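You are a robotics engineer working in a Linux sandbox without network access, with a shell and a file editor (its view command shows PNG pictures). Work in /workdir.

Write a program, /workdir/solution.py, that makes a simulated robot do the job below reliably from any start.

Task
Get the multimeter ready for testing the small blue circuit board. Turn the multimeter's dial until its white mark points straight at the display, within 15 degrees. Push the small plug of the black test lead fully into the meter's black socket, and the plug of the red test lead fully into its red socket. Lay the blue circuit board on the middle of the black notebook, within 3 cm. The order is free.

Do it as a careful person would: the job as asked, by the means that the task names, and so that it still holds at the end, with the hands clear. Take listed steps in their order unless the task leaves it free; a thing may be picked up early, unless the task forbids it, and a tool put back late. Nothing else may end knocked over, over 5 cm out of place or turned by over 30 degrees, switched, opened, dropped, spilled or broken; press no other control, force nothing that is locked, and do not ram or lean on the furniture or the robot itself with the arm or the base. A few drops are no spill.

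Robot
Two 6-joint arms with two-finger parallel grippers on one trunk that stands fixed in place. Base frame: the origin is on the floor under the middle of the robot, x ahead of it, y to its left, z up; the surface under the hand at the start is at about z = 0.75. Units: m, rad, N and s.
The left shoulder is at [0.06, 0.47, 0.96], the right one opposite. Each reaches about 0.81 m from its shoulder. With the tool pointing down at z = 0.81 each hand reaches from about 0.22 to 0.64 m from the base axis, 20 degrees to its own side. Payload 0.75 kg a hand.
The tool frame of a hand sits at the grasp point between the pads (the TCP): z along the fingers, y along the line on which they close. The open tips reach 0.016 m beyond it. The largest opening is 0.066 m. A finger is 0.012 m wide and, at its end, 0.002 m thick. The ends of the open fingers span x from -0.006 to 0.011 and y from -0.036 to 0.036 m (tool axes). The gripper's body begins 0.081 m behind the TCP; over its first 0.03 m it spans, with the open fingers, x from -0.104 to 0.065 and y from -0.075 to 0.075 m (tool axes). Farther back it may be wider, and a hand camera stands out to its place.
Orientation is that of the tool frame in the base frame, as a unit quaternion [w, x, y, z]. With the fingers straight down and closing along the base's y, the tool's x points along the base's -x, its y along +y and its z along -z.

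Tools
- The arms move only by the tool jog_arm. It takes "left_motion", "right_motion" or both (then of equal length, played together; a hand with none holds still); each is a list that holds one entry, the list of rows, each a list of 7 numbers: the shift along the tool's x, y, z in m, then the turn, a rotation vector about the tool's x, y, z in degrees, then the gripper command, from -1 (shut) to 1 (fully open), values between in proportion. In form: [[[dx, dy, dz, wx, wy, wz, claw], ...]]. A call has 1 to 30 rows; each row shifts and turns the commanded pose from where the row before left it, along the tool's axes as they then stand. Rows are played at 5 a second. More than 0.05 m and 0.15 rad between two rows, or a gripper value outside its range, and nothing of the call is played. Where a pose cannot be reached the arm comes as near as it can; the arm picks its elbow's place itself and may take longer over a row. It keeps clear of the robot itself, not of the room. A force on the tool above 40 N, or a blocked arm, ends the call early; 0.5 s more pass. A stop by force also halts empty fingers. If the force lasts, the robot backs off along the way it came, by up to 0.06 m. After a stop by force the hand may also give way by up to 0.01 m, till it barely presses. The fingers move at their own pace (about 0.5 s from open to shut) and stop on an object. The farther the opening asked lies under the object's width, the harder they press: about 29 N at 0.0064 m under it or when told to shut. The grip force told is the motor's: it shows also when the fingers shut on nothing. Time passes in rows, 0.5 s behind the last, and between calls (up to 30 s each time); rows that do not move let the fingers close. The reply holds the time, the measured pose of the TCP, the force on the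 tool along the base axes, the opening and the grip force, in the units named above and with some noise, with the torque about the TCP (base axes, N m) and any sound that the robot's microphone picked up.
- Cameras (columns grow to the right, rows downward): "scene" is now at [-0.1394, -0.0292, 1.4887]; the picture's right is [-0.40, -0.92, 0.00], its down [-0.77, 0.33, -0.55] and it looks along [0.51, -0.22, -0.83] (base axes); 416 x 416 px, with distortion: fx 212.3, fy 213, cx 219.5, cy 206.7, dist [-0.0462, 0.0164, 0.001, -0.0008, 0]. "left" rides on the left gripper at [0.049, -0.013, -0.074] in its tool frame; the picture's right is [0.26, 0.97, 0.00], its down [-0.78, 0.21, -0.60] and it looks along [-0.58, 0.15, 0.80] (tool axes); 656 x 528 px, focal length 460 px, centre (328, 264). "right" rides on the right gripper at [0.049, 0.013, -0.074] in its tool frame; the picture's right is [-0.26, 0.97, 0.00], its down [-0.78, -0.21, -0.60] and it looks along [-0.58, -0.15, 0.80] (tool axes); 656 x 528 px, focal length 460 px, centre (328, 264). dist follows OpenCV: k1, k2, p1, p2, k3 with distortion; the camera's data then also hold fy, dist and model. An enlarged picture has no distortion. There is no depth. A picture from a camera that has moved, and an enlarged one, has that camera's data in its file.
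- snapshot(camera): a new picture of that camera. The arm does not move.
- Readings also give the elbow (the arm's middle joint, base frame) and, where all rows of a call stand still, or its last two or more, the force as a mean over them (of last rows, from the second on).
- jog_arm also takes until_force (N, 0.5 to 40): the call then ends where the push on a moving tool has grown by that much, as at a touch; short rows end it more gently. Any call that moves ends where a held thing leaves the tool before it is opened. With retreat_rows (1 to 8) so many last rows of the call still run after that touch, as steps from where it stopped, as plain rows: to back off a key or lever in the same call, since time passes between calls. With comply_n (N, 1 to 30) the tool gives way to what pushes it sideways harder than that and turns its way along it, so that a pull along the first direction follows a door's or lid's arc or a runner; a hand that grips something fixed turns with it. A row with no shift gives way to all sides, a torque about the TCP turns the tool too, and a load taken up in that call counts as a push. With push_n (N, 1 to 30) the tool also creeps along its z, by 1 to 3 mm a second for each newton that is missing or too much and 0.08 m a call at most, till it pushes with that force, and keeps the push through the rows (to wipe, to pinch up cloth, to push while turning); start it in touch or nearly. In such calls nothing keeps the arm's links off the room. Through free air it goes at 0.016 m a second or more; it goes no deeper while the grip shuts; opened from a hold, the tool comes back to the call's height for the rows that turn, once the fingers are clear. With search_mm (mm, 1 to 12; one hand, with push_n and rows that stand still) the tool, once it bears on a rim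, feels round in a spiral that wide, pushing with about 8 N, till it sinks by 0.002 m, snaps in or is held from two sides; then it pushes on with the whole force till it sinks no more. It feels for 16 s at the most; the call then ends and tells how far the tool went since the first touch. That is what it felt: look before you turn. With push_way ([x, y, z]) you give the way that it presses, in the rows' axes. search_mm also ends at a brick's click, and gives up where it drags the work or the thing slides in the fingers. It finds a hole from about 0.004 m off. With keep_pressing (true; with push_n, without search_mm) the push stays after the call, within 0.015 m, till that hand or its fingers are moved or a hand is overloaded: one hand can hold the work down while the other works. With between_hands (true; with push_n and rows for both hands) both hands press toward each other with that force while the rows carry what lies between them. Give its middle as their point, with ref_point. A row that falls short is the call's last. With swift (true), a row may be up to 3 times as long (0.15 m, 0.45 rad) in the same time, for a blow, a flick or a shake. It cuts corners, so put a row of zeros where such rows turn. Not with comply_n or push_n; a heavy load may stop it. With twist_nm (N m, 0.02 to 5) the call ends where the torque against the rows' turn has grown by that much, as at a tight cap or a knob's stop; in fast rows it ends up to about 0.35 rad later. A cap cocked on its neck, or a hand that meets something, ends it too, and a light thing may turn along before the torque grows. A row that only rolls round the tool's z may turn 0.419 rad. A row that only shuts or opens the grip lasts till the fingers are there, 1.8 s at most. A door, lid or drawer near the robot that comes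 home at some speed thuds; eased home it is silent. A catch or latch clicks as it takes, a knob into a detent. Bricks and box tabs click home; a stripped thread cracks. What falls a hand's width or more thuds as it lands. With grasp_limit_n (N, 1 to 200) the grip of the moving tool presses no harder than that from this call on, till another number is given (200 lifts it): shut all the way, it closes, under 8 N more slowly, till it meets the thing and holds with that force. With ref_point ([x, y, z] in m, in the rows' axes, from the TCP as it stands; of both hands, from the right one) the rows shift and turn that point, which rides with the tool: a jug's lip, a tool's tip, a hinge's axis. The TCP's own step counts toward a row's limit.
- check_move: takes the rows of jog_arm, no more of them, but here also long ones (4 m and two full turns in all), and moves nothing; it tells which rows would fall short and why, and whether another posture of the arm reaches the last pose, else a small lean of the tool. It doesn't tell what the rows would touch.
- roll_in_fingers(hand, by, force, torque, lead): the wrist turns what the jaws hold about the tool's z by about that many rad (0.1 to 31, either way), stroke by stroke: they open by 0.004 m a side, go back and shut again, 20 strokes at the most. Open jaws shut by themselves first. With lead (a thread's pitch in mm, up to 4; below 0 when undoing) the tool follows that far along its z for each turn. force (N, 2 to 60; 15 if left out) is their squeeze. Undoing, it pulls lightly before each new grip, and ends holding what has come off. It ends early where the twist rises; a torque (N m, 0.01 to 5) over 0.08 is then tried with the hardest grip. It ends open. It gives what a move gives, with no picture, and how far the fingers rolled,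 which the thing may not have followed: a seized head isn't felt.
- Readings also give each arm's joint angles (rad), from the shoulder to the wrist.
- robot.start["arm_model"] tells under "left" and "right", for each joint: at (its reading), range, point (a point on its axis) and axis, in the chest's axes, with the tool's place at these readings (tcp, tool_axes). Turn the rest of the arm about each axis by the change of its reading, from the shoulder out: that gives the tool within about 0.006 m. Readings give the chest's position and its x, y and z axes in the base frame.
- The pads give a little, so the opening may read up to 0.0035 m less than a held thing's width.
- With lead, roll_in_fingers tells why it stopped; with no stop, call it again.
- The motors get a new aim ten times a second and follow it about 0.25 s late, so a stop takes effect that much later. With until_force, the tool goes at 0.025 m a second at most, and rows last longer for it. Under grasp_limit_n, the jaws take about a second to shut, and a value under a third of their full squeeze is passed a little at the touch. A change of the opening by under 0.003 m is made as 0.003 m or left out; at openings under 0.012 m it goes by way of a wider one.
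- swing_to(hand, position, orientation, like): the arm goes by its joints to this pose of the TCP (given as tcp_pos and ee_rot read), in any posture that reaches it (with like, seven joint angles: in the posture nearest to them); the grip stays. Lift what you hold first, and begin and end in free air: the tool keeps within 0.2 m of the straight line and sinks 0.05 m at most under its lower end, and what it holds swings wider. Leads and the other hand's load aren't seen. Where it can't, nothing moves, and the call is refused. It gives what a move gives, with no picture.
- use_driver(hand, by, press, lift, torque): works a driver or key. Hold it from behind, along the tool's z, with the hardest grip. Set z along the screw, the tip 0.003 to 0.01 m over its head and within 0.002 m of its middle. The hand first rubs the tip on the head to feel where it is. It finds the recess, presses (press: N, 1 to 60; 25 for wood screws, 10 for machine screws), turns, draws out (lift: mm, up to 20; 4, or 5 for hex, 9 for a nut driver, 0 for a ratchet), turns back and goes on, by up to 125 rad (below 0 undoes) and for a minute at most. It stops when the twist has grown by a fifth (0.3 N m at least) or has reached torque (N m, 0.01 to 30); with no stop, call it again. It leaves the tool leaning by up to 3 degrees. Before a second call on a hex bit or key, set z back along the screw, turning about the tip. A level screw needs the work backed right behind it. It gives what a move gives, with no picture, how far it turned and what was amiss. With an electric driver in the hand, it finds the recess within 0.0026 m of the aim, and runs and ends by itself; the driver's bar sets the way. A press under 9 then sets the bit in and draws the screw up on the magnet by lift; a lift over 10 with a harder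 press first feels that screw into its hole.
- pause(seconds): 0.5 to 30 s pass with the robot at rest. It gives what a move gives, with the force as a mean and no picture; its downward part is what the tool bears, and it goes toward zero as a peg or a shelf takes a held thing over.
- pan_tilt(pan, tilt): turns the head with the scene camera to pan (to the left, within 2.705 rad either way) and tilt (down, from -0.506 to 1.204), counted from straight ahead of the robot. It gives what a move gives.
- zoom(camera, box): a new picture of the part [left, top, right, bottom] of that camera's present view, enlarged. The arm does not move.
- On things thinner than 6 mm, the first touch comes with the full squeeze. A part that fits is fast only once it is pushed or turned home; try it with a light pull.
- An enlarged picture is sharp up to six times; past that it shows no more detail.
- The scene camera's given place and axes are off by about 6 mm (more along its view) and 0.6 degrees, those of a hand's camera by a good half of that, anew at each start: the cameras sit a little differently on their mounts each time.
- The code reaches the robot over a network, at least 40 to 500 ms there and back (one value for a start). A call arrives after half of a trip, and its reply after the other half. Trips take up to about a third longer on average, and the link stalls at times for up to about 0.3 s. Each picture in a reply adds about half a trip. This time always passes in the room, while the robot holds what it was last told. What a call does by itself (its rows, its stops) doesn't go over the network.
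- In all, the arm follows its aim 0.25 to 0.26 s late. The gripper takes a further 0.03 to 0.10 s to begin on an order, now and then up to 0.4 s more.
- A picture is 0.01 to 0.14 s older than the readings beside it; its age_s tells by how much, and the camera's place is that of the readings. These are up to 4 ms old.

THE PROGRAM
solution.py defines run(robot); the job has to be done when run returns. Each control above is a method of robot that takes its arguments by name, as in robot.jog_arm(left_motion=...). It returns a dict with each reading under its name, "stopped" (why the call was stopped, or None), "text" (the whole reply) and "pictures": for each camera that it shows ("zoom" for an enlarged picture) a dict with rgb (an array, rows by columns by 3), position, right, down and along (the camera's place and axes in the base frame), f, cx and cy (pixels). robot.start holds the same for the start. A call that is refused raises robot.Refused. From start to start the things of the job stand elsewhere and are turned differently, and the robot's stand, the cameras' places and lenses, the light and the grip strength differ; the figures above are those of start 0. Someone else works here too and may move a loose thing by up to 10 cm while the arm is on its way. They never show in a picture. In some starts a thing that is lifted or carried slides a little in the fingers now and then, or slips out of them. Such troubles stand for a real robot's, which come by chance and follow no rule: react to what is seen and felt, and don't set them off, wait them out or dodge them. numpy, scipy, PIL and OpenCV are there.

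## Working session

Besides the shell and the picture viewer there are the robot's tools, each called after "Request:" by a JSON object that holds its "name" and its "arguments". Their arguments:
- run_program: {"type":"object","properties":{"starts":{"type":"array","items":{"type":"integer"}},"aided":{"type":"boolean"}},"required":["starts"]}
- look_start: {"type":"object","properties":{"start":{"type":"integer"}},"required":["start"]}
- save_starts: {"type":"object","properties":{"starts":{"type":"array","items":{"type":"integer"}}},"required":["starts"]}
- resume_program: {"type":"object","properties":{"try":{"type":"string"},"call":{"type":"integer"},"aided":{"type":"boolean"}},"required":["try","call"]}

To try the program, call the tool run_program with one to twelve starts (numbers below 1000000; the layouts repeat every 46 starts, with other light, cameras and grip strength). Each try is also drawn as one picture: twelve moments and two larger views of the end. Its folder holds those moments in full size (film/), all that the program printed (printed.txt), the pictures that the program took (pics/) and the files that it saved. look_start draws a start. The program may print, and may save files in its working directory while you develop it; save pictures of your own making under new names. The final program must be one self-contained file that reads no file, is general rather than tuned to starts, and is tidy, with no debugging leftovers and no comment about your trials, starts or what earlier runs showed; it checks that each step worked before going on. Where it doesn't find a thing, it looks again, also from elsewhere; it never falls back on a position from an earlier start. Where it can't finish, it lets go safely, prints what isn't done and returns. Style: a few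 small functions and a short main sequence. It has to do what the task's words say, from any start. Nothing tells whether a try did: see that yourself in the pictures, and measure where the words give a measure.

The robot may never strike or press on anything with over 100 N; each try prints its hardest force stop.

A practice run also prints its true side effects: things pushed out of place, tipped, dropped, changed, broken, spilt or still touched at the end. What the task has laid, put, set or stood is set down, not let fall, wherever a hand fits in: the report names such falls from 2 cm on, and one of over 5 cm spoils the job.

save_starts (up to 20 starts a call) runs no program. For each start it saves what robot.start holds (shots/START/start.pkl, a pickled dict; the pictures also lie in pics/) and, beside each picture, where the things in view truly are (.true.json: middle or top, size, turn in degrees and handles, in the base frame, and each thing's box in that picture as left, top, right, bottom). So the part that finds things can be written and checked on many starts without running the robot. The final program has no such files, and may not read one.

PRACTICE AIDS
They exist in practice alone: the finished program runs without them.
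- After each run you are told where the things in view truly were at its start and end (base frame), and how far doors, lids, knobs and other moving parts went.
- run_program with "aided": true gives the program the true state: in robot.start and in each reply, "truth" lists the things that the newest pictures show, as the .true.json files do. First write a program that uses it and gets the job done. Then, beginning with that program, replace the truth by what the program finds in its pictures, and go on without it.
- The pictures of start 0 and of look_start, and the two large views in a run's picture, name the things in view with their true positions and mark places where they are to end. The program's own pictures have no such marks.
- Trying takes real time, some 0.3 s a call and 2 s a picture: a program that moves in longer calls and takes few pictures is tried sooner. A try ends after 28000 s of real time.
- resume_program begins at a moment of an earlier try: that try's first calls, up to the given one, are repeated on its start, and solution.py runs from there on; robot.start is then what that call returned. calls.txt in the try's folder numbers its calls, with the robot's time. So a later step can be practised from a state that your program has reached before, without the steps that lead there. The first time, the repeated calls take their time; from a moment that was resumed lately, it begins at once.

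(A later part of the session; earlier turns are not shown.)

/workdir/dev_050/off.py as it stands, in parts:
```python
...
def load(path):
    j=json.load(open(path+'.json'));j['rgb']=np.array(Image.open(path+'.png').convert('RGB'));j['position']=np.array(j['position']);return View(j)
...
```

```bash
cd /workdir && cat dev/board.py dev/bench.py
```

```text
LEAD_OPENING = 16 * MM


def find_notebook(bench):
    score, notebook = spot_body(bench.desk, "dark", frame([0.55, 0, DESK]), NOTEBOOK, yawed(4, 180), 0.28, 3 * MM)
    trace("notebook", round(score, 2), show(notebook))
    if score < 0.6:
        raise Trouble("the notebook was not found")
    return notebook


def find_board(bench):
    """The blue board, on the desk or on the notebook, and the middle of the notebook's cover."""
    for view, hiders in bench.views():
        score, board = spot_body(view, "blue", frame([0.42, 0, DESK]), BOARD, yawed(10, 180), 0.3, 1.5 * MM, hiders)
        trace("board", round(score, 2), show(board))
        if score > 0.4:
            notebook = find_notebook(bench)
            if gap(board[:3, 3], [(notebook, NOTEBOOK[0].max(0))]) < 0:
                board[:3, 3] = view.on_plane(view.project(board[:3, 3]), frame(COVER * UP)) + COVER * UP
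            return board, np.r_[notebook[:2, 3], COVER]
    raise Trouble("the blue board was not found")


def see_board(arm, guess, reach):
    view = arm.look()
    score, board = spot_body(view, "blue", guess, BOARD, yawed(4, 180), reach, 0.7 * MM, arm.fingers)
    trace("see board", round(score, 2), show(board))
    keep("board", view, P=board, parts="BOARD")
    if score < 0.33:
        raise Trouble("the blue board is not where it was seen")
    return board, view


def beyond_board(spots):
    return np.max(abs(spots[..., :2]) - BOARD[0].max(0)[:2], -1)


def leads_round(view, board, hiders):
    """The pieces of lead on the board and near it, the inmost first, as points in the board's frame."""
    image, seen = view.plan(raised(board, 2 * MM), (0.05, 0.045), 0.5 * MM, hiders)
    spots = plan_point(image, np.dstack(np.indices(seen.shape)[::-1]), 0.5 * MM)
    red, green, blue = np.moveaxis(np.log(image + 10) - np.median(np.log(image + 10), (0, 1)), -1, 0)
    black = (green < np.clip(4 * (blue - red) - 0.8, -0.9, -0.25)) & (shade_of(image, "blue") < 0.3)
    mask = np.uint8(seen & (black | (shade_of(image, "red") > 0.5)))
    pieces = cv2.connectedComponents(cv2.erode(mask, np.ones((3, 3))))[1]
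    labels = np.unique(pieces[(pieces > 0) & (beyond_board(spots) > 5 * MM)])
    return sorted((spots[pieces == label][::3] for label in labels), key=lambda lead: beyond_board(lead).min())


def course(points):
    """A frame amid some points of a lead, with x along them."""
    along = np.linalg.svd(points - points.mean(0), full_matrices=False)[2][0]
    return level(points.mean(0), np.degrees(np.arctan2(along[1], along[0])))


def pinch(place, yaw, tilt):
    """The tool's pose with the lowest corner of the fingertips at the height of a place."""
    return frame(place + 5 * MM * np.sin(np.radians(abs(tilt))) * UP) @ downward(yaw, tilt) @ frame(-TIP)


def board_grips(bench, arm, board, leads):
    """Costs, poses and openings for taking the board by two edges, and their room from the leads."""
    for quarter, skew, tilt, along in product(range(4), (0, 18, -18, 33, -33), (15, 0, 28, 38), (0, -0.011, 0.011)):
        side, width = turn("z", 90 * quarter) @ frame([along, 0, 0]) @ turn("z", skew), (0.032, 0.042)[quarter % 2]
        pose, slant = board @ pinch(side[:3, 3], heading(side), tilt), np.radians(abs(skew))
        opening = width / np.cos(slant) + 0.01 * np.tan(slant) + 0.012
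        if opening > OPENING or (skew and along) or gap(apply(pose, finger_edges(opening)), bench.blocks[1:]) < 2 * MM:
            continue
        if arm.reaches(pose, bench.blocks) and arm.reaches(raised(pose, 0.03), bench.blocks):
            room = min((gap(lead, [(side, np.array([0, opening / 2, 0]))]) for lead in leads), default=1)
            outward = abs(wrap(heading(board @ side) - arm.bearing(board[:3, 3])))
            cost = 3 * max(1 - room / 0.012, 0) + abs(tilt - 15) / 50 + outward / 400 + 15 * abs(along) + slant
            yield cost + arm.strain(pose), pose, opening, room


def lead_grips(bench, arm, board, lead):
    """Costs and poses for pinching a lead just beside the board."""
    for spot, flip, tilt in product(lead[abs(beyond_board(lead) - 0.016) < 5 * MM][::4], (0, 180), (10, 25)):
        near = lead[norm(lead - spot) < 7 * MM]
        piece = course(near)
        pose = board @ pinch(piece[:3, 3], heading(piece) + flip, tilt)
        fingers = apply(pose, finger_edges(LEAD_OPENING))
        room = min(gap(fingers, bench.blocks[1:]), gap(fingers, [(board, BOARD[0].max(0) + 6 * MM * UP)]))
        thin = np.all(np.ptp(apply(inverse(piece), near)[:, :2], axis=0) * [-1, 1] < [-8 * MM, 5 * MM])
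        if thin and room > 3 * MM and arm.reaches(pose, bench.blocks) and arm.reaches(raised(pose, 0.03), bench.blocks):
            yield beyond_board(spot) / 0.02 + max(1 - room / 0.008, 0) + tilt / 100 + arm.strain(pose), pose


def lead_places(bench, arm, board, lead, pose):
    """Costs and poses for laying the pinched lead down where it runs well past the board."""
    chord = course(lead[beyond_board(lead) < beyond_board(lead).min() + 0.02])
    for place in bench.free_places(0.012):
        shift = (place - apply(pose, TIP)) * [1, 1, 0]
        aside = apply(inverse(frame(shift) @ board @ chord) @ board, BOARD[0])[:, 1]
        way = np.linspace(0, shift, 5)[:, None] + apply(pose, finger_edges(LEAD_OPENING))
        if max(aside.min(), -aside.max()) > 0.025 and norm(shift) < 0.1 and gap(way, bench.blocks[1:]) > 3 * MM:
            if arm.reaches(frame(shift) @ pose, bench.blocks):
                yield norm(shift), frame(shift) @ pose


def board_places(bench, arm, target, held):
    """Costs and poses for laying the held board down at a target, or a little short of it."""
    for tilt, aside, short in product(range(12, 41, 4), (0, -25, 25), (0, 8 * MM)):
        place = apply(level(target, arm.bearing(target)), [-short, 0, 0])
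        pose = pinch(place, arm.bearing(target) + aside, tilt)
        pose = frame((place - apply(pose, held[:3, 3])) * [1, 1, 0]) @ pose
        if arm.reaches(pose, bench.blocks):
            yield tilt / 60 + arm.strain(pose) + 12 * short, pose


def shut_at(arm, pose, opening):
    """Sets the fingertips down at a pose and shuts them."""
    arm.grip(opening)
    arm.settle(raised(pose, 0.01), 1.5 * MM)
    arm.settle(raised(pose, -2 * MM), 2.5 * MM)
    arm.grip(0)


def shift_lead(bench, arm, board, lead):
    """Lifts a lead off the board and lays it aside. Tells whether there was a way to."""
    for _, pose in sorted(lead_grips(bench, arm, board, lead), key=lambda grip: grip[0]):
        for _, place in sorted(lead_places(bench, arm, board, lead, pose), key=lambda option: option[0]):
            trace("PLAN shift", arm.name, show(pose), show(place))
            arm.travel(raised(pose, 0.03), bench.blocks)
            shut_at(arm, pose, LEAD_OPENING)
            tell(arm, "lead shut"); keep("laid", arm.look())  # dbg
            for goal in (raised(pose, 0.016), raised(place, 0.016), raised(place, 4 * MM)):
                arm.glide(goal)
            keep("laid", arm.look())
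            arm.release(LEAD_OPENING)
            return True
    return False


def carry_board(bench, arm, board, pose, opening, target):
    place, = cheapest(board_places(bench, arm, target, inverse(pose) @ board), "the notebook is out of reach")
    trace("PLAN board", arm.name, round(opening, 3), round(arm.slack(place), 3), show(pose), show(place))
    arm.travel(raised(pose, 0.03), bench.blocks)
    shut_at(arm, frame(see_board(arm, board, 0.008)[0][:3, 3] - board[:3, 3]) @ pose, opening)
    tell(arm, "board shut")
    arm.expect(25 * MM, 55 * MM, "the blue board")
    arm.rise(0.02)
    arm.travel(arm.pose_at(arm.lifted(arm.solve(place), place[2, 3] + 0.022)), bench.blocks, 0.6)
    arm.settle(raised(place, -2 * MM), 3 * MM)
    tell(arm, "board laid")
    keep("laid", arm.look())
    arm.release(opening)


def lay_board(bench):
    """True where the blue board is seen on the notebook's middle; else lays it there, or first
    takes a lead off it."""
    guess, middle = find_board(bench)
    if norm((middle - guess[:3, 3])[:2]) < 0.02:
        return True
    arm = min(bench.arms, key=lambda arm: max(norm([middle, guess[:3, 3]] - arm.shoulder)))
    board, view = see_board(bench.face(guess[:3, 3], 0.17, arms=[arm]), guess, 0.025)
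    leads = leads_round(view, board, arm.fingers)
    pose, opening, room = cheapest(board_grips(bench, arm, board, leads), "the blue board is out of reach")
    tangled = leads and (room < 5 * MM or beyond_board(leads[0]).min() < -0.7 * MM)
    trace("PLAN leads", len(leads), round(room, 3), bool(tangled), leads and round(beyond_board(leads[0]).min(), 4))
    if not (tangled and bench.tries < 4 and shift_lead(bench, arm, board, leads[0])):
        carry_board(bench, arm, board, pose, opening, middle + (board - guess)[:3, 3])
    return False


def overhead(robot):
    """The desk from the head's camera, stitched into one view from straight above."""
    robot.pan_tilt(pan=0.0, tilt=0.98)
    whole = View(robot.snapshot(camera="scene")["pictures"]["scene"])
    plane, half = frame([0.5, 0, DESK]), (0.4, 0.6)
    mosaic = whole.plan(plane, half, MM)[0]
    for x, y, angle in [(0.58, -0.05, 0.27), (0.33, 0.14, 0.21), (0.33, -0.14, 0.21)]:
        middle = whole.project([x, y, DESK])
        corners = np.int32([*(middle - angle * whole.f), *(middle + angle * whole.f)]).tolist()
        image, seen = View(robot.zoom(camera="scene", box=corners)["pictures"]["zoom"]).plan(plane, half, MM)
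        mosaic[seen] = image[seen]
    x, y, z = apply(inverse(plane), whole.pose[:3, 3]) / MM
    return View(dict(rgb=mosaic, position=whole.pose[:3, 3], right=[1, 0, 0], down=[0, -1, 0], along=[0, 0, -1],
                     f=z, cx=half[0] / MM + x, cy=half[1] / MM - y))


def tall_things(view):
    """Blocks round the dark things on the desk that are too wide to be the notebook."""
    plane, pitch = frame([0.57, 0, DESK]), 5 * MM
    image, _ = view.plan(plane, (0.32, 0.58), pitch)
    disc = cv2.getStructuringElement(cv2.MORPH_ELLIPSE, (37, 37))
    dark = cv2.morphologyEx(np.uint8(shade_of(image, "black") > 0.5), cv2.MORPH_OPEN, disc)
    blocks = []
    for left, top, width, height, _ in cv2.connectedComponentsWithStats(dark)[2][1:]:
        middle = apply(plane, plan_point(image, (left + width / 2, top + height / 2), pitch))
        blocks.append((frame(middle), np.array([width * pitch / 2, height * pitch / 2, 0.4])))
    return blocks


class Bench:
    """The two arms and what is known of the desk."""

    def __init__(self, robot):
        self.robot = robot
        self.arms = [Arm(robot, "left"), Arm(robot, "right")]
        self.pattern = Face()
        self.desk, self.meter, self.tall, self.seated, self.tries = None, None, [], {}, 0
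        self.in_doubt, self.dial_set, self.haunts = True, False, {colour: [] for colour in SOCKETS}

    @property
    def blocks(self):
        blocks = [(frame([0, 0, DESK - 1]), np.array([2, 2, 1.01])),
                  (frame([PLATE_EDGE - 0.5, 0, DESK]), np.array([0.5, 0.7, PLATE_TOP - DESK]))]
        if self.meter is not None:
            blocks += [(self.meter @ frame([0, 4 * MM, -0.05]), np.array([0.034, 0.063, 0.05])),
                       (self.meter, np.array([0.004, 0.016, 0.012]))]
            blocks += [(self.meter @ place @ frame([7 * MM, 0, 0]), np.array([12, 5, 15]) * MM)
                       for place in self.seated.values()]
        return blocks + self.tall

    def ground(self, point):
        """The point of the desk, or of the multimeter's face, under a point."""
        on_meter = gap(np.r_[point[:2], DESK], self.blocks[2:3]) < 0
        return np.r_[point[:2], FACE_Z if on_meter else DESK]

    def park(self, arm):
        side = np.sign(arm.shoulder[1])
        home = frame([0.25, 0.32 * side, 1.0]) @ downward(-45 * side)
        if norm(arm.pose[:3, 3] - home[:3, 3]) > 0.03:
            arm.travel(home, self.blocks)

    def let_go(self):
        """Sets down what a hand holds where it was taken, and lifts the hands clear."""
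        for arm in self.arms:
            with suppress(Trouble):
                holds = arm.claw == -1 and arm.width > 3 * MM and not arm.snapped
                if holds and norm(arm.pose[:3, 3] - arm.gripped_at[:3, 3]) > 8 * MM:
                    arm.travel(raised(arm.gripped_at, 0.015), self.blocks, 0.7)
                    arm.glide(arm.gripped_at)
            with suppress(Trouble):
                if arm.claw < 1:
                    arm.release(arm.width + 0.01)
            for _ in range(8 * (arm.slack(arm.pose) < 0.03)):
                with suppress(Trouble):
                    self.park(arm)
        self.in_doubt = True

    def survey(self):
        """Takes both arms out of the way and looks at the desk from above."""
        for arm in self.arms:
            self.park(arm)
        self.desk = overhead(self.robot)
        self.tall = tall_things(self.desk)
        keep("survey", self.desk)
        return self.desk

    def views(self):
        """Pictures of the desk with what hides it: from the head, then from the hands along the near edge."""
        yield self.survey(), ()
        for y in (0.04, 0.13, 0.22, 0.31, -0.04, -0.13, -0.22, -0.31):
            with suppress(Trouble):
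                arm = self.face(np.array([0.23, y, DESK]), 0.24, 18)
                yield arm.look(), arm.fingers

    def find_meter(self):
        for view, _ in self.views():
            score, meter = spot_meter(view, frame([0.4, 0, FACE_Z]), 0.22, range(0, 360, 5))
            trace("meter", round(score, 2), show(meter), [(np.round(b[:2, 3] - h[:2], 2), np.round(b[:2, 3] + h[:2], 2)) for b, h in self.tall])
            if score > 0.32:
                self.meter, self.in_doubt = meter, False
                return
        raise Trouble("the multimeter was not found")

    def sight(self, view):
        """The meter's pose in a hand's view, or None."""
        pose, agree = self.pattern.track(view, self.meter)
        if agree < 15:
            likeness = spot_meter(view, self.meter, 0.04, range(-12, 13, 4), (-0.014, 0, 0.014))[1]
            pose, agree = max((pose, agree), self.pattern.track(view, likeness), key=lambda found: found[1])
        trace("sight", agree, show(pose))
        keep("sight", view, T=pose, n=agree)
        return pose if agree >= 11 else None

    def take(self, arm):
        """Clears the desk for one arm; at its first use, measures its errors on the multimeter."""
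        self.park(self.arms[arm is self.arms[0]])
        if arm.calibrated or self.in_doubt:
            return
        arm.grip(OPENING)
        arm.offsets, arm.mount = np.zeros(6), np.zeros(3)
        poses = arm.viewpoints(self.meter[:3, 3], self.blocks, 0.18)
        joints, unlike = np.array([arm.joints_for(pose) for pose in poses]), np.full(len(poses), np.inf)
        anchor, sights, views = level([*self.meter[:2, 3], FACE_Z], heading(self.meter)), [], []
        while len(sights) < 4:
            if len(views) >= min(len(poses), len(sights) + 3):
                raise Trouble("the multimeter is not where it was seen")
            arm.travel(poses[np.argmax(unlike)], self.blocks)
            unlike = np.minimum(unlike, norm((joints - joints[np.argmax(unlike)]) * [1, 1, 1, 1, 1, 0.5]))
            views.append(arm.look())
            seen = self.sight(views[-1])
            if seen is not None:
                sights.append((arm.q, inverse(arm.pose) @ seen))
                self.meter = arm.fit_offsets(sights, anchor)[0]
        arm.fit_mount(views)
        self.meter, worst = arm.fit_offsets(sights, anchor)
        if worst > 10:
            raise Trouble("the sights of the multimeter do not agree")
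        arm.calibrated = True

    def face(self, point, distance, slant=28, arms=None, choice=0):
        """Brings the nearer hand's camera over a point, on each try from elsewhere, and gives that arm."""
        for arm in arms or sorted(self.arms, key=lambda arm: norm(arm.shoulder - point)):
            if arm.viewpoints(point, self.blocks, distance, slant):
                self.take(arm)
                for pose in (arm.viewpoints(point, self.blocks, distance, slant)[:5] * 9)[self.tries + choice:]:
                    arm.travel(pose, self.blocks)
                    return arm
        raise Trouble("a place is out of both cameras' reach")

    def see_meter(self, arm, point=None, zoom=1.0):
        """Measures the multimeter anew from where the hand is, and gives the picture."""
        view = arm.look(point, zoom)
        seen = self.sight(view)
        if seen is None:
            raise Trouble("the multimeter is not where it was seen")
        self.meter = seen
        return view

    def glimpse_meter(self, arm):
        """Corrects the multimeter's pose by what shows of it past the fingers; tells whether enough did."""
        view = arm.look()
        pose, agree = self.pattern.track(view, self.meter, (0.003, 0.003, 0.001, 0.007, 0.007, 0.02))
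        trace("glimpse", agree, self.in_sight(arm, arm.pose), np.round(step_to(self.meter, pose) * [1e3, 1e3, 1e3, 57, 57, 57], 1))
        keep("sight", view, T=pose, n=agree, guess=self.meter)
        if agree >= 5:
            self.meter = pose
        return agree >= 5

    def in_sight(self, arm, pose):
        """How many patches of the multimeter the hand's camera would see past shut fingers."""
        pixels = arm.lens.project(apply(inverse(pose) @ self.meter, self.pattern.points))
        aside, down = (pixels - arm.lens.project(TIP)).T
        return np.sum((down < 0.35 * abs(aside) - 25) & (pixels > 12).all(1) & (pixels[:, 0] < arm.lens.size[0] - 12))

    def free_places(self, room):
        """Points of the desk before the robot with so much bare desk round them."""
        plane = frame([0.35, 0, DESK])
        image, seen = self.desk.plan(plane, (0.15, 0.3), 2 * MM)
        colour = np.log(image + 20) - np.median(np.log(image + 20), (0, 1))
        bare = seen & (colour.mean(-1) > -0.5) & (np.ptp(colour, axis=-1) < 0.25)
        rooms = cv2.distanceTransform(np.uint8(bare), cv2.DIST_L2, 3) * 2 * MM
        places = [apply(plane, plan_point(image, (column, row), 2 * MM))
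                  for column, row in product(range(35, 126, 10), range(20, 281, 10)) if rooms[row, column] > room]
        return [place for place in places if gap(place, self.blocks[1:]) > 0.04]
```

```bash
cd /workdir && cat dev/geo.py dev/dbg.py dev/xlib.py dev/dial.py dev/plug.py dev/e23.py dev/e20.py
```

```text
import re
from contextlib import suppress
from itertools import product

import cv2
import numpy as np
from scipy.ndimage import gaussian_filter1d
from scipy.optimize import least_squares
from scipy.spatial.transform import Rotation

MM = 0.001
DESK = 0.75
UP = np.array([0.0, 0.0, 1.0])
PLATE_EDGE, PLATE_TOP = 0.18, 0.83


class Trouble(Exception):
    """A step went wrong and may be tried again."""


def cheapest(options, lack):
    """Of tuples that begin with a cost, the rest of the cheapest."""
    options = sorted(options, key=lambda option: option[0])
    if not options:
        raise Trouble(lack)
    return options[0][1:]


def frame(origin=(0, 0, 0), axes=np.eye(3)):
    pose = np.eye(4)
    pose[:3, :3], pose[:3, 3] = axes, origin
    return pose


def turn(axis, degrees):
    return frame(axes=Rotation.from_euler(axis, degrees, degrees=True).as_matrix())


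def level(origin, yaw=0.0):
    return frame(origin) @ turn("z", yaw)


def heading(pose):
    return np.degrees(np.arctan2(pose[1, 0], pose[0, 0]))


def inverse(pose):
    return np.linalg.inv(pose)


def apply(pose, points):
    return np.asarray(points, float) @ pose[:3, :3].T + pose[:3, 3]


def nudged(pose, step):
    """The pose shifted by step[:3] and turned by step[3:], in its own axes."""
    return pose @ frame(step[:3], Rotation.from_rotvec(step[3:]).as_matrix())


def step_to(pose, goal):
    change = inverse(pose) @ goal
    return np.r_[change[:3, 3], Rotation.from_matrix(change[:3, :3]).as_rotvec()]


def wrap(degrees):
    return (degrees + 180) % 360 - 180


def norm(vector):
    return np.linalg.norm(vector, axis=-1)


def grid(*spans):
    return np.reshape(np.meshgrid(*[np.linspace(*span) for span in spans]), (len(spans), -1)).T


def raised(pose, height):
    return frame(height * UP) @ pose


def backed(pose, distance):
    return pose @ frame(-distance * UP)


def downward(yaw, tilt=0.0):
    """Tool axes with the fingers down, the camera facing along yaw, the tips tilted forward."""
    return turn("z", yaw) @ turn("y", 180 - tilt)


class View:
    """A picture with its camera."""

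    def __init__(self, picture, shift=0.0):
        axes = np.column_stack([picture["right"], picture["down"], picture["along"]])
        self.pose = frame(picture["position"] + shift, Rotation.from_matrix(axes).as_matrix())
        self.rgb = np.asarray(picture["rgb"], np.float32)
        self.f, self.centre = picture["f"], np.array([picture["cx"], picture["cy"]])
        self.size = np.array(self.rgb.shape[1::-1])

    def project(self, points):
        local = apply(inverse(self.pose), points)
        return self.centre + self.f * local[..., :2] / np.maximum(local[..., 2:], MM)

    def on_plane(self, pixels, plane):
        """Where the rays through these pixels meet a frame's plane z = 0, in that frame."""
        camera = inverse(plane) @ self.pose
        flat = (np.asarray(pixels) - self.centre) / self.f
        rays = np.concatenate([flat, np.ones_like(flat[..., :1])], -1) @ camera[:3, :3].T
        return camera[:3, 3] - rays * camera[2, 3] / rays[..., 2:]

    def plan(self, plane, half, pitch, hiders=()):
        """The plane z = 0 of a frame as seen from straight above, and where it is in view."""
        xs, ys = (np.arange(-round(h / pitch), round(h / pitch) + 1) * pitch for h in half)
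        points = apply(plane, np.dstack([*np.meshgrid(xs, -ys), np.zeros((len(ys), len(xs)))]))
        pixels = self.project(points).astype(np.float32)
        blur = 0.4 * self.f * pitch / norm(plane[:3, 3] - self.pose[:3, 3])
        source = cv2.GaussianBlur(self.rgb, (0, 0), max(blur, 0.3))
        image = cv2.remap(source, pixels, None, cv2.INTER_LINEAR, borderMode=cv2.BORDER_REPLICATE)
        free = np.ones(self.size[::-1], np.uint8)
        for part in hiders:
            cv2.fillConvexPoly(free, cv2.convexHull(np.int32(self.project(part))), 0)
        rays = self.pose[:3, 3] - points
        past_plate = points[..., 0] + rays[..., 0] * (PLATE_TOP - points[..., 2]) / rays[..., 2] > PLATE_EDGE
        return image, (cv2.remap(free, pixels, None, cv2.INTER_NEAREST) > 0) & past_plate


def plan_point(image, pixels, pitch):
    """Plan pixels (column, row) as points of the plan's frame."""
    flat = (np.asarray(pixels, float) - (np.array(image.shape[1::-1]) - 1) / 2) * [pitch, -pitch]
    return np.concatenate([flat, np.zeros_like(flat[..., :1])], -1)


def trace(*words):
    print(*words)


def show(pose):
    return f"{np.round(pose[:3, 3] * 1e3, 1)} yaw {heading(pose):.1f} z {np.round(pose[:3, 2], 3)}"


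def draw(view, pose, parts, hiders=(), image=None, colour=(0, 255, 0)):
    image = np.ascontiguousarray(np.clip(view.rgb, 0, 255).astype(np.uint8)) if image is None else image
    points, normals = outline(view, pose, parts, hiders)
    for p in view.project(apply(pose, points)):
        cv2.circle(image, np.int32(p * 8), 10, colour, -1, cv2.LINE_AA, 3)
    return image


import pickle
from PIL import Image
np.set_printoptions(suppress=True,linewidth=200)
N=[0]
LOG=[]
def trace(*w):
    LOG.append(' '.join(str(x) for x in w));open('log.txt','a').write(LOG[-1]+'\n')
def save(img,tag):
    N[0]+=1;Image.fromarray(np.clip(img,0,255).astype(np.uint8)).save(f'd{N[0]:02d}_{tag}.png')
TRUTH=[None]
def spy(r):
    TRUTH[0]=r.get('truth');return r
def keep(tag,v,**k):
    N[0]+=1;trace('keep',N[0],tag)
    jpg=cv2.imencode('.jpg',np.clip(v.rgb,0,255).astype(np.uint8),[cv2.IMWRITE_JPEG_QUALITY,96,cv2.IMWRITE_JPEG_SAMPLING_FACTOR,cv2.IMWRITE_JPEG_SAMPLING_FACTOR_444])[1]
    pickle.dump(dict(tag=tag,n_=N[0],jpg=jpg,pose=v.pose,f=v.f,centre=v.centre,truth=TRUTH[0],**k),open('views.pkl','ab'))
def note(tag,**k):
    pickle.dump(dict(tag=tag,n_=N[0],truth=None if tag=='jog' else TRUTH[0],**k),open('notes.pkl','ab'))
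def truth(r,name):
    return [t for t in r['truth'] if t['name']==name]
def tell(a,tag):
    r=a.reply
    trace(tag,r['stopped'],show(a.pose),a.force,r[a.name+'_ft_torque'],r[a.name+'_width'],r[a.name+'_gripper_force'],[l for l in r['text'].split('\n') if not l.startswith(('left','right','chest','head','clock','truth'))])
def checkpoint(tag,bench,**k):
    arms=[{n:v for n,v in a.__dict__.items() if n not in('robot','reply','lens')}|{'lensd':a.lens.__dict__} for a in bench.arms]
    pickle.dump((arms,{n:v for n,v in bench.__dict__.items() if n not in('robot','arms','pattern')},bench.pattern.__dict__,k),open(f'ck_{tag}.pkl','wb'));trace('checkpoint',tag,[a.reply.get('clock') for a in bench.arms])
def restore(robot,path):
    st,b,f,k=pickle.load(open(path,'rb'));bench=Bench.__new__(Bench);bench.__dict__.update(b);bench.robot=robot;bench.arms=[]
    bench.pattern=Face.__new__(Face);bench.pattern.__dict__=f
    for s in st:
        a=Arm.__new__(Arm);a.lens=View.__new__(View);a.lens.__dict__=s.pop('lensd');a.__dict__.update(s);a.robot=robot;a.read(robot.start);bench.arms.append(a)
    return bench,k


def dial_grips(bench, arm, mark):
    """Costs and poses that hold the dial's bar and can roll it to the display."""
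    roll = np.radians(wrap(mark - 90)) * arm.sense
    bar = bench.meter @ level([0, 0, 5 * MM], mark)
    for lean, flip in product(range(0, 30, 4), (0, 180)):
        outward = arm.bearing(bar[:3, 3])
        pose = frame(bar[:3, 3]) @ downward(outward, lean) @ turn("z", outward - heading(bar) + flip)
        pose = pose @ frame([0, 0, -TIP[2]])
        turned = pose @ turn("z", mark - 90)
        if all(arm.reaches(each, bench.blocks) for each in (raised(pose, 0.025), pose, turned)):
            first, last = arm.joints_for(pose)[5], arm.joints_for(turned)[5]
            if abs(last - first - roll) < 0.1:
                yield lean / 10 + 3 * arm.strain(pose) + abs(first + last) / 20, pose


def turn_dial(bench):
    """True where the dial's mark is seen to point at the display; else turns it there."""
    arm = bench.face(bench.meter[:3, 3], 0.16)
    mark = mark_direction(bench.see_meter(arm), bench.meter)
    if mark is not None:
        bench.dial_set = abs(mark - 90) < 8
    if bench.dial_set:
        return True
    if mark is None:
        raise Trouble("the dial's mark does not show")
    pose, = cheapest(dial_grips(bench, arm, mark), "the dial is out of reach")
    on_meter = inverse(bench.meter) @ pose
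    arm.travel(raised(pose, 0.025), bench.blocks)
    bench.see_meter(arm)
    arm.grip(0.022)
    arm.settle(raised(bench.meter @ on_meter, 4 * MM))
    arm.nudge(TIP, apply(bench.meter @ on_meter, TIP))
    arm.grip(0)
    tell(arm, "dial shut")
    if arm.width > 3 * MM:
        roll = np.eye(6)[5] * np.radians(wrap(mark - 90)) * arm.sense
        aims = arm.aim + np.outer(np.linspace(-0.15, 1.1, 26).clip(0, 1), roll)
        arm.press(TIP, -15 * UP, aims)
        tell(arm, "dial turned")
        arm.play(aims[-2:])
    arm.release(0.022)
    return False


def block(length, width, height):
    return grid((-length / 2, length / 2, 2), (-width / 2, width / 2, 2), (0, height, 2)) * MM


CAP = [ring(4.04, 14.95), ring(4.5, 14.38)]
PLUG = [np.vstack([ring(4.04, 0), ring(4.5, 0.57), *CAP]),
        np.vstack([ring(3.89, 2, 0, 10.5), ring(3.53, 11.95, 0, 10.5), ring(2.36, 17.8, 0, 10.5)])]
BOARD = [block(42, 32, 2)]
NOTEBOOK = [block(155, 210, 13)]
COVER = DESK + 13 * MM


def shade_of(rgb, colour):
    """1 where a picture has the colour, 0 where it has not."""
    red, green, blue = np.moveaxis(cv2.GaussianBlur(rgb, (0, 0), 0.6) + 12, -1, 0)
    redness = np.clip(((red - green) / (red + green) - 0.13) / 0.2, 0, 1)
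    blueness = np.clip(((blue - red) / (blue + red) - 0.05) / 0.15, 0, 1) * np.clip((blue - green) / 15, 0, 1)
    greenness = np.clip(((green - red) / (green + red) - 0.17) / 0.15, 0, 1)
    brightness = red / np.percentile(red, 85)
    return {"red": redness, "blue": blueness,
            "black": np.clip((0.62 - brightness) / 0.3, 0, 1) * (1 - redness) * (1 - greenness),
            "dark": np.clip((0.85 - brightness) / 0.3, 0, 1) * (1 - redness) * (1 - blueness)}[colour]


def spot_body(view, colour, guess, parts, turns, reach, pitch, hiders=()):
    """Score and pose of the best likeness of a body's silhouette within reach of a guess."""
    plane = frame(guess[:3, 3])
    shadows = [[view.on_plane(view.project(apply(guess @ turned, part)), plane)[:, :2] for part in parts]
               for turned in turns]
    side = int(max(abs(shadow).max() for shadow in sum(shadows, [])) / pitch) + 6
    image, seen = view.plan(plane, (reach + side * pitch,) * 2, pitch, hiders)
    shade = np.where(seen, shade_of(image, colour), 0.4).astype(np.float32)
    found = []
    for turned, shadow in zip(turns, shadows):
        mask = np.zeros((2 * side + 1,) * 2, np.uint8)
        for points in shadow:
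            cv2.fillConvexPoly(mask, cv2.convexHull(np.int32((points * [1, -1] / pitch + side) * 16)), 1, shift=4)
        rim = cv2.dilate(mask, cv2.getStructuringElement(cv2.MORPH_ELLIPSE, (11, 11))) - mask
        scores = cv2.matchTemplate(shade, np.float32(mask / mask.sum() - rim / rim.sum()), cv2.TM_CCORR)
        _, score, _, pixel = cv2.minMaxLoc(scores)
        found.append((score, frame(plan_point(scores, pixel, pitch)) @ guess @ turned))
    return max(found, key=lambda entry: entry[0])


def yawed(step, last=360):
    return [turn("z", yaw) for yaw in range(0, last, step)]


def plug_likenesses(view, colour, hiders=()):
    """What looks like a plug in a wide view of the desk, as scores and poses."""
    plane = frame([0.34, 0, DESK + 8 * MM])
    image, seen = view.plan(plane, (0.2, 0.4), MM, hiders)
    shade = shade_of(image, colour) * seen
    blobs = cv2.GaussianBlur(shade, (0, 0), 3.5) - cv2.GaussianBlur(shade, (0, 0), 14)
    rows, columns = np.nonzero((blobs == cv2.dilate(blobs, np.ones((15, 15)))) & (blobs > 0.25))
    places = apply(plane, plan_point(image, np.column_stack([columns, rows]), MM)) - 8 * MM * UP
    return [spot_body(view, colour, frame(place), PLUG, yawed(20), 12 * MM, 0.7 * MM, hiders) for place in places]


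def run(robot):
    bench = Bench(robot)
    bench.find_meter()
    arm = bench.arms[1]
    bench.take(arm)
    arm.grip(7 * MM)
    for lean, yaw in ((72, -90), (62, -90), (-72, 90), (-62, 90)):
        for dy in (0, 30, -30, 60, -60):
            for sgn in (1, -1):
                pose = frame([0.36, -0.02, DESK + 0.065]) @ downward(yaw + 90 + dy) @ turn("x", abs(lean) * sgn) @ frame(-TIP)
                ok = arm.joints_for(pose) is not None and arm.joints_for(raised(pose, -0.06)) is not None
                if ok and pose[1, 2] > 0.5: break
            else: continue
            break
        else:
            pose = None
        print(lean, None if pose is None else show(pose))
        if pose is None or lean < 0: continue
        pose = frame([0, 0, 0]) @ pose
        arm.travel(raised(pose, 0.05), bench.blocks)
        arm.glide(pose)
        for k in range(1, 14):
            goal = raised(pose, -0.005 * k)
            arm.turn_joints(arm.solve(goal, arm.q) - arm.q)
            low = apply(arm.pose, HAND)[:, 2].min()
            print(k, round((apply(arm.pose, TIP)[2] - DESK) * 1e3, 1), round((apply(goal, TIP)[2] - DESK) * 1e3, 1), round((low - DESK) * 1e3, 1), arm.force[2], round(np.degrees(np.arccos(-arm.pose[2, 2]))))
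            if apply(arm.pose, TIP)[2] - apply(goal, TIP)[2] > 0.007: break
        keep("stood", View(robot.snapshot(camera="scene")["pictures"]["scene"]))
        arm.rise(0.05)


REAL, DROPPED = seat_plug, set()
def seat_plug(bench, arm, colour, place, held):
    if colour in DROPPED:
        return REAL(bench, arm, colour, place, held)
    DROPPED.add(colour)
    rng = np.random.default_rng(int(abs(bench.meter[0, 3]) * 1e5) + len(DROPPED))
    for _ in range(30):
        pose = bench.meter @ frame([*rng.uniform(-0.035, 0.02, 1), *rng.uniform(-0.02, 0.035, 1), 0.028]) @ place @ inverse(held)
        if arm.reaches(pose, bench.blocks):
            break
    arm.travel(pose, bench.blocks, 0.7)
    arm.grip(0.03)
    trace("DROPPED", colour, np.round(apply(inverse(bench.meter), apply(arm.pose, TIP)) * 1e3))
    raise Trouble("dropped")
```

```bash
cd /workdir && cat dev/held.py dev/shape.py; cat vw3.py tr.py; ls runs | tail -30
```

```text
def edge_field(view, point):
    """Strength and doubled direction of a picture's edges, faint ones too, and the pixels a mm at a point."""
    scale = MM * view.f / norm(point - view.pose[:3, 3])
    smooth = cv2.GaussianBlur(np.sqrt(view.rgb + 4), (0, 0), max(0.1 * scale, 0.8))
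    down, right = np.gradient(smooth * scale, axis=(0, 1))
    field = np.sum((right + 1j * down) ** 2, -1)
    field /= cv2.GaussianBlur(abs(field), (0, 0), 0.3 * scale) + 1.0
    return np.float32(np.dstack([field.real, field.imag])), scale


PIN = np.vstack([ring(1.87, 0), ring(1.87, -10.3)])
NECK = np.array([0, 0, 11 * MM])
CORE = np.vstack([grid((-2, 2, 3), (0, 0, 1), (2, 11, 4)), grid((6, 15, 4), (-1.5, 1.5, 2), (10.5, 10.5, 1))]) * MM


def plug_edges(view, plug, parts, hiders=()):
    """Points and doubled normals of the plug's outline, and of its cap's rims as far as they face the camera."""
    camera = apply(inverse(plug), view.pose[:3, 3])
    count = int(np.clip(90 * camera[2] / norm(camera), 4, 40))
    layers = [outline(view, plug, *layer) for layer in [(parts, hiders), (CAP[:1], (), count), (CAP, (), count)]]
    points, normals = (np.vstack(each) for each in zip(*layers))
    return points, np.column_stack([normals[:, 0] ** 2 - normals[:, 1] ** 2, 2 * normals[:, 0] * normals[:, 1]])


def fit_plug(view, guess, parts, hiders, spread):
    """The mean edge strength and the pose, within about `spread` of a guess, at which the plug's
    outlines lie best along edges, whatever is behind it."""
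    neck, random = guess @ frame(NECK), np.random.default_rng(0)
    field, scale = edge_field(view, neck[:3, 3])
    mean, cover, plug = np.zeros(6), np.diag(np.square(spread)), guess
    for blur in np.geomspace(0.18, 0.05, 13):
        points, doubled = plug_edges(view, plug, parts, hiders)
        if len(points) < 30:
            return 0.0, guess
        steps = random.multivariate_normal(mean, cover, 2500)
        moved = (points - NECK) @ Rotation.from_rotvec(-steps[:, 3:]).as_matrix() + steps[:, None, :3]
        pixels = np.float32(view.project(apply(neck, moved)))
        found = cv2.remap(cv2.GaussianBlur(field, (0, 0), blur * scale), pixels, None, cv2.INTER_LINEAR)
        scores = np.mean(np.sum(found * doubled, -1), 1)
        best = steps[np.argsort(0.004 * norm(steps / spread) ** 2 - scores)[:30]]
        mean, cover = best.mean(0), 2.8 * np.cov(best.T)
        plug = nudged(neck, mean) @ frame(-NECK)
    return scores.max(), plug


def stances(place):
    """The poses in which a plug may rest on a level place, in three groups: upright, leaning and lying."""
    def resting(yaw, pitch, roll):
        pose = turn("z", yaw) @ turn("y", pitch) @ turn("x", roll)
        return frame(place - apply(pose, NECK) * [1, 1, 0] - apply(pose, PLUG[0])[:, 2].min() * UP) @ pose

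    return [[resting(yaw, *lean) for yaw, lean in product(range(0, 360, 10), leans)]
            for leans in ([(0, 0)], [(26, 0), (0, -35), (0, 35)], [(0, -70), (0, 70)])]


def search_plug(view, colour, guesses, reach, hiders):
    """The best score and pose of a plug that differs from one of the guesses by a shift within reach."""
    field, scale = edge_field(view, guesses[0][:3, 3])
    shade = np.float32(shade_of(view.rgb, colour))
    near = cv2.dilate(shade, np.ones((int(2 * scale) | 1,) * 2))
    hidden = covered(view, hiders, np.dstack(np.indices(near.shape)[::-1]), scale / 2)
    field = cv2.GaussianBlur(field * (near * ~hidden)[..., None], (0, 0), 0.4 * scale)
    shade[hidden] = 0.9

    def sample(image, pose, points, shifts=np.zeros((1, 2))):
        pixels = np.float32(view.project(apply(pose, points)) + shifts[:, None])
        return cv2.remap(image, pixels, None, cv2.INTER_LINEAR)

    shifts, found = grid(*[(-reach, reach, int(reach / (0.3 * MM)))] * 2) * scale / MM, []
    for guess in guesses:
        points, doubled = plug_edges(view, guess, PLUG)
        if len(points) < 30:
            continue
        scores = np.mean(np.sum(sample(field, guess, points[::2], shifts) * doubled[::2], -1), 1)
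        scores *= 1 + sample(shade, guess, CORE, shifts).mean(1)
        neck = apply(guess, NECK)
        way = view.on_plane(view.project(neck) + shifts[np.argmax(scores)], frame(neck))
        found.append((scores.max(), frame(way) @ guess))
    found = sorted(found, key=lambda entry: -entry[0])[:4]
    fits = [fit_plug(view, pose, PLUG + [PIN] * int(lies(pose)), hiders, [MM, MM, MM, 0.12, 0.12, 0.08]) for _, pose in found]
    fits = [(score * (1 + 3 * sample(shade, pose, CORE).mean()) / 4, pose) for score, pose in fits]
    return max(fits, key=lambda fit: fit[0], default=(0.0, guesses[0]))


def ring(radius, level, axis=2, lift=0.0):
    """A circle round the z axis (or, raised by lift, round the x axis), given in mm."""
    x, y = arc(0, 0, radius, 0, 351).T
    points = [x, y, 0 * x + level] if axis == 2 else [0 * x + level, x, y + lift]
    return np.column_stack(points) * MM


def finger_parts(width):
    """The two fingers as convex point sets in the tool's frame."""
    half = width / MM / 2 + 1
    slices = [(-2.3, 7.9, 2.0, 16), (-11.0, 17.9, 18.0, -29)]
    finger = np.array([[x, half + y, z] for front, back, thick, z in slices
                       for x in (front, back) for y in (0, thick)]) * MM
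    return [finger * [1, -1, 1], finger]


def finger_edges(width):
    """Points along the fingers' edges, from their tips to the gripper's body."""
    shares = np.r_[0:0.3:6j, 0.5:2.1:6j][:, None, None]
    return np.vstack([*np.vstack([part[:4] + shares * (part[4:] - part[:4]) for part in finger_parts(width)])])


def hull_of(view, points):
    pixels = view.project(points)
    order = cv2.convexHull(np.float32(pixels), returnPoints=False).ravel()
    return np.r_[order, order[0]], pixels


def covered(view, parts, pixels, margin=0.0):
    """Which pixels lie within the outline of one of the convex parts."""
    inside = np.zeros(pixels.shape[:-1], bool)
    for part in parts:
        order, corners = hull_of(view, part)
        edges = np.diff(corners[order], axis=0)
        normals = edges[:, ::-1] * [1, -1] / (norm(edges)[:, None] + 1e-9)
        inside |= (pixels @ normals.T - np.sum(corners[order[:-1]] * normals, 1)).max(-1) < margin
    return inside


def outline(view, pose, parts, hiders=(), count=60):
    """Points of a body that form its outline in a view, and the outward normals there."""
    placed = [apply(pose, part) for part in parts]
    points, normals = [], []
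    for k, part in enumerate(parts):
        order, corners = hull_of(view, placed[k])
        edges = np.diff(corners[order], axis=0)
        lengths = np.r_[0, np.cumsum(norm(edges))]
        stations = (np.arange(count) + 0.5) / count * lengths[-1]
        edge = edges[np.searchsorted(lengths, stations) - 1]
        on = np.column_stack([np.interp(stations, lengths, column) for column in part[order].T])
        pixels = view.project(apply(pose, on))
        free = ~covered(view, placed[:k] + placed[k + 1:], pixels, 1) & ~covered(view, hiders, pixels, 3)
        free &= ((pixels > 2) & (pixels < view.size - 3)).all(1)
        points.append(on[free])
        normals.append((edge[:, ::-1] * [1, -1] / norm(edge)[:, None])[free])
    return np.vstack(points), np.vstack(normals)


def edges_near(shade, pixels, normals, reach):
    """How far along each normal the shade falls off most steeply, and by how much."""
    along = np.linspace(-reach, reach, 41)
    spots = np.float32(pixels[:, None] + normals[:, None] * along[:, None])
    profile = cv2.remap(shade, spots, None, cv2.INTER_LINEAR, borderMode=cv2.BORDER_REPLICATE)
    fall = -gaussian_filter1d(profile, 1.5, order=1, mode="nearest") * 3.8
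    peak = np.argmax(fall * np.exp(-0.5 * (along / reach) ** 2), 1).clip(1, 39)
    low, top, high = (fall[range(len(peak)), peak + k] for k in (-1, 0, 1))
    fine = np.clip((low - high) / (2 * np.minimum(low - 2 * top + high, -1e-6)), -1, 1)
    return along[peak] + fine * reach / 20, np.clip(top, 0, None)


def fit_outline(view, shade, guess, parts, spread, reaches, hiders=()):
    """Moves a body from its guessed pose, by about `spread` at most, till its outline lies on the
    edges of `shade` (1 on the body, 0 off it). Gives the pose and the share of outline that fits."""
    pose = guess
    scale = view.f / norm(apply(guess, parts[0][0]) - view.pose[:3, 3])
    for reach in np.multiply(reaches, scale):
        points, normals = outline(view, pose, parts, hiders)
        if len(points) < 10:
            return guess, 0.0
        pixels = view.project(apply(pose, points))
        smooth = cv2.GaussianBlur(shade, (0, 0), max(0.6, reach / 20))
        shifts, strength = edges_near(smooth, pixels, normals, max(reach, 5))
        weight = np.clip(strength / 0.25 - 0.3, 0, 1)

        def off(step):
            return np.sum((view.project(apply(nudged(pose, step), points)) - pixels) * normals, 1) - shifts

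        def misses(step):
            soft = np.arcsinh(off(step) / (reach / 8)) * weight
            return np.r_[soft, step_to(guess, nudged(pose, step)) / spread]

        step = least_squares(misses, np.zeros(6), x_scale=np.array(spread), max_nfev=15).x
        fits = np.mean((abs(off(step)) < max(0.25 * MM * scale, 1.2)) * weight)
        pose = nudged(pose, step)
    return pose, fits
# usage: vw3.py cols width gamma run:n,n run:n,n
exec(''.join(open(f'dev/{n}.py').read() for n in ('geo','dbg','meter','shape','plug','off')))
ims=[]
for spec in sys.argv[4:]:
  run,ns=spec.split(':');D=views('runs/'+run.replace('_','_start'))
  for d in D:
    if d['tag'] in ns.split(',') or str(d.get('n_')) in ns.split(','):
        v=unpack(d);im=np.uint8(255*(d['rgb']/255.)**float(sys.argv[3]))
        if d['tag']=='survey': im=np.ascontiguousarray(np.rot90(im[290:910,70:570],1))
        if 'P' in d and 'tool' in d: im=draw(v,d['P'],PLUG,[apply(d['tool'],p) for p in finger_parts(d['width'])],im)
        im=cv2.resize(im,(656,528));cv2.putText(im,f"{run} {d.get('n_')} {d['tag']}",(5,25),0,0.9,(0,255,255),2);ims.append(im)
sheet(ims,int(sys.argv[1]),int(sys.argv[2]))
# prints the true plug poses whenever they change
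import sys
exec(''.join(open(f'dev/{n}.py').read() for n in ('geo','dbg','meter','shape','plug','held','off')))
S=set()
lo,hi=(int(sys.argv[2]),int(sys.argv[3])) if len(sys.argv)>2 else (0,999)
for d in views('runs/'+sys.argv[1].replace('_','_start')):
    for t in d['truth'] or []:
        if 'plug' in t['name'] and (tuple(t['centre']),t['yaw'],t['tilt']) not in S:
            S.add((tuple(t['centre']),t['yaw'],t['tilt']))
            if lo<=d['n_']<=hi: print(d['n_'],d['tag'],t['centre'],t['yaw'],t['tilt'])
044_start56
044_start68
045_start68
046_start68
047_start68
048_start68
049_start54
049_start56
049_start68
050_start27
050_start28
050_start29
050_start30
050_start31
050_start32
050_start33
050_start56
051_start0
051_start22
051_start27
051_start29
051_start48
051_start54
051_start56
052_start102
052_start29
052_start73
052_start75
052_start78
052_start94
```

```bash
cd /workdir && ls shots | head -50 | tr '\n' ' '; python3 - <<'E'
import json,glob,os
for s in sorted(map(int,os.listdir('shots'))):
    f=glob.glob(f'shots/{s}/pics/*scene*.true.json')
    if not f: continue
    d=json.load(open(f[0]))
    d=d if isinstance(d,list) else d.get('things',d)
    print(s,[(t['name'][:9],[round(x,2) for x in (t.get('centre') or t.get('top') or t.get('middle'))[:2]]) for t in d if any(k in t['name'] for k in ('meter','plug','board'))][:7])
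E
grep -h "LYING" runs/*/log.txt | wc -l; grep -l "LYING" runs/*/log.txt
```

```text
0 1 10 11 12 13 14 15 16 17 18 19 2 3 4 5 6 7 8 9 0 [('multimete', [0.35, -0.05]), ('salvaged ', [0.3, -0.17])]
1 [('multimete', [0.42, 0.07]), ('test lead', [0.38, -0.03]), ('salvaged ', [0.42, -0.13]), ('spare cir', [0.42, -0.19])]
2 [('multimete', [0.37, -0.05]), ('salvaged ', [0.35, -0.13]), ('spare cir', [0.37, -0.29])]
3 [('test lead', [0.41, -0.12]), ('multimete', [0.28, -0.02]), ('salvaged ', [0.39, -0.04]), ('spare cir', [0.37, -0.24])]
4 [('test lead', [0.41, -0.2]), ('multimete', [0.3, 0.04]), ('test lead', [0.45, 0.1]), ('salvaged ', [0.28, -0.16]), ('spare cir', [0.42, -0.24])]
5 [('test lead', [0.36, -0.16]), ('multimete', [0.42, -0.02]), ('test lead', [0.28, 0.18]), ('salvaged ', [0.43, -0.13]), ('spare cir', [0.42, -0.24])]
6 [('multimete', [0.31, 0.13]), ('salvaged ', [0.36, -0.05])]
7 [('multimete', [0.36, -0.01]), ('salvaged ', [0.31, -0.09]), ('spare cir', [0.37, -0.19])]
8 [('test lead', [0.38, -0.01]), ('multimete', [0.35, 0.07]), ('salvaged ', [0.29, -0.02]), ('spare cir', [0.42, -0.14])]
9 [('multimete', [0.39, 0.04]), ('salvaged ', [0.41, -0.08]), ('spare cir', [0.37, -0.19])]
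10 [('multimete', [0.43, -0.01]), ('salvaged ', [0.36, -0.16]), ('spare cir', [0.42, -0.24])]
11 [('multimete', [0.35, 0.1]), ('salvaged ', [0.35, -0.04]), ('spare cir', [0.37, -0.19])]
12 [('test lead', [0.39, -0.12]), ('multimete', [0.44, -0.01]), ('test lead', [0.3, 0.1]), ('salvaged ', [0.43, -0.12]), ('spare cir', [0.42, -0.24])]
13 [('multimete', [0.42, -0.0]), ('test lead', [0.34, 0.12]), ('salvaged ', [0.4, -0.13]), ('spare cir', [0.42, -0.19])]
14 [('multimete', [0.35, 0.1]), ('salvaged ', [0.25, -0.1]), ('spare cir', [0.37, -0.19])]
15 [('test lead', [0.39, -0.03]), ('multimete', [0.39, 0.09]), ('salvaged ', [0.4, -0.13]), ('spare cir', [0.42, -0.19])]
16 [('multimete', [0.46, 0.07]), ('test lead', [0.36, 0.06]), ('salvaged ', [0.45, -0.08]), ('spare cir', [0.47, -0.19])]
17 [('multimete', [0.38, -0.04]), ('salvaged ', [0.39, -0.17]), ('spare cir', [0.37, -0.24])]
18 [('multimete', [0.36, 0.09]), ('salvaged ', [0.38, -0.04]), ('spare cir', [0.37, -0.14])]
19 [('multimete', [0.36, 0.08]), ('test lead', [0.38, 0.19]), ('salvaged ', [0.36, -0.1]), ('spare cir', [0.37, -0.19])]
41
runs/036_start17/log.txt
runs/037_start8/log.txt
runs/038_start2/log.txt
runs/039_start7/log.txt
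runs/040_start12/log.txt
runs/040_start3/log.txt
runs/040_start7/log.txt
runs/041_start17/log.txt
runs/044_start68/log.txt
runs/049_start54/log.txt
runs/049_start68/log.txt
runs/050_start29/log.txt
runs/052_start94/log.txt
```

```bash
cd /workdir && for r in 036_17 037_8 038_2 039_7 040_12 040_3 040_7 041_17 044_68 049_54 049_68 050_29 052_94; do echo == $r; python3 tr.py $r 2>/dev/null | awk '{t=$NF; if (t>20) print}' | awk '{printf "%s:%s(z%s) ", $1,$NF,$5}' | cut -c1-400; echo; done; ./mk.sh xlib.py main.py e23.py
```

```text
== 036_17
36:27(z0.757]) 61:22(z0.785]) 66:31(z0.757]) 103:32(z0.757]) 116:47(z0.756]) 

== 037_8
13:63(z0.756]) 18:78(z0.755]) 20:74(z0.755]) 

== 038_2
11:102(z0.756]) 25:90(z0.756]) 33:113(z0.758]) 34:43(z0.759]) 35:80(z0.758]) 

== 039_7
11:90(z0.756]) 15:90(z0.755]) 16:90(z0.755]) 23:60(z0.759]) 23:100(z0.756]) 

== 040_12
21:59(z0.757]) 25:59(z0.757]) 26:59(z0.756]) 

== 040_3
22:67(z0.756]) 26:67(z0.756]) 27:93(z0.756]) 28:90(z0.754]) 29:31(z0.76]) 

== 040_7
11:90(z0.756]) 16:90(z0.756]) 18:45(z0.76]) 19:90(z0.755]) 26:90(z0.755]) 27:90(z0.755]) 

== 041_17
29:29(z0.757]) 40:29(z0.757]) 60:63(z0.756]) 63:69(z0.756]) 64:93(z0.756]) 66:90(z0.754]) 

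== 044_68
71:81(z0.78]) 72:90(z0.778]) 98:152(z0.758]) 108:140(z0.758]) 112:136(z0.758]) 124:90(z0.754]) 139:160(z0.759]) 140:90(z0.756]) 150:90(z0.756]) 152:90(z0.756]) 153:90(z0.756]) 154:90(z0.756]) 156:90(z0.755]) 158:90(z0.755]) 160:90(z0.755]) 162:90(z0.755]) 164:90(z0.755]) 166:90(z0.755]) 170:90(z0.755]) 173:90(z0.755]) 

== 049_54
70:90(z0.78]) 75:90(z0.78]) 103:21(z0.76]) 

== 049_68
27:23(z0.782]) 31:24(z0.804]) 55:52(z0.754]) 83:50(z0.78]) 84:51(z0.815]) 85:51(z0.815]) 86:51(z0.802]) 87:51(z0.803]) 88:50(z0.764]) 89:46(z0.757]) 90:57(z0.756]) 91:58(z0.756]) 97:77(z0.755]) 101:22(z0.759]) 

== 050_29
20:36(z0.757]) 22:90(z0.754]) 24:90(z0.754]) 28:90(z0.754]) 55:90(z0.754]) 62:90(z0.754]) 66:90(z0.754]) 70:70(z0.759]) 71:71(z0.759]) 78:90(z0.754]) 102:90(z0.754]) 

== 052_94
12:79(z0.756]) 14:90(z0.754]) 57:70(z0.756]) 62:74(z0.757]) 67:81(z0.756]) 73:90(z0.756]) 78:90(z0.756]) 83:90(z0.756]) 87:90(z0.756]) 92:90(z0.756]) 99:90(z0.756]) 108:90(z0.756]) 113:90(z0.756]) 117:90(z0.756]) 157:90(z0.756]) 171:67(z0.759]) 
```

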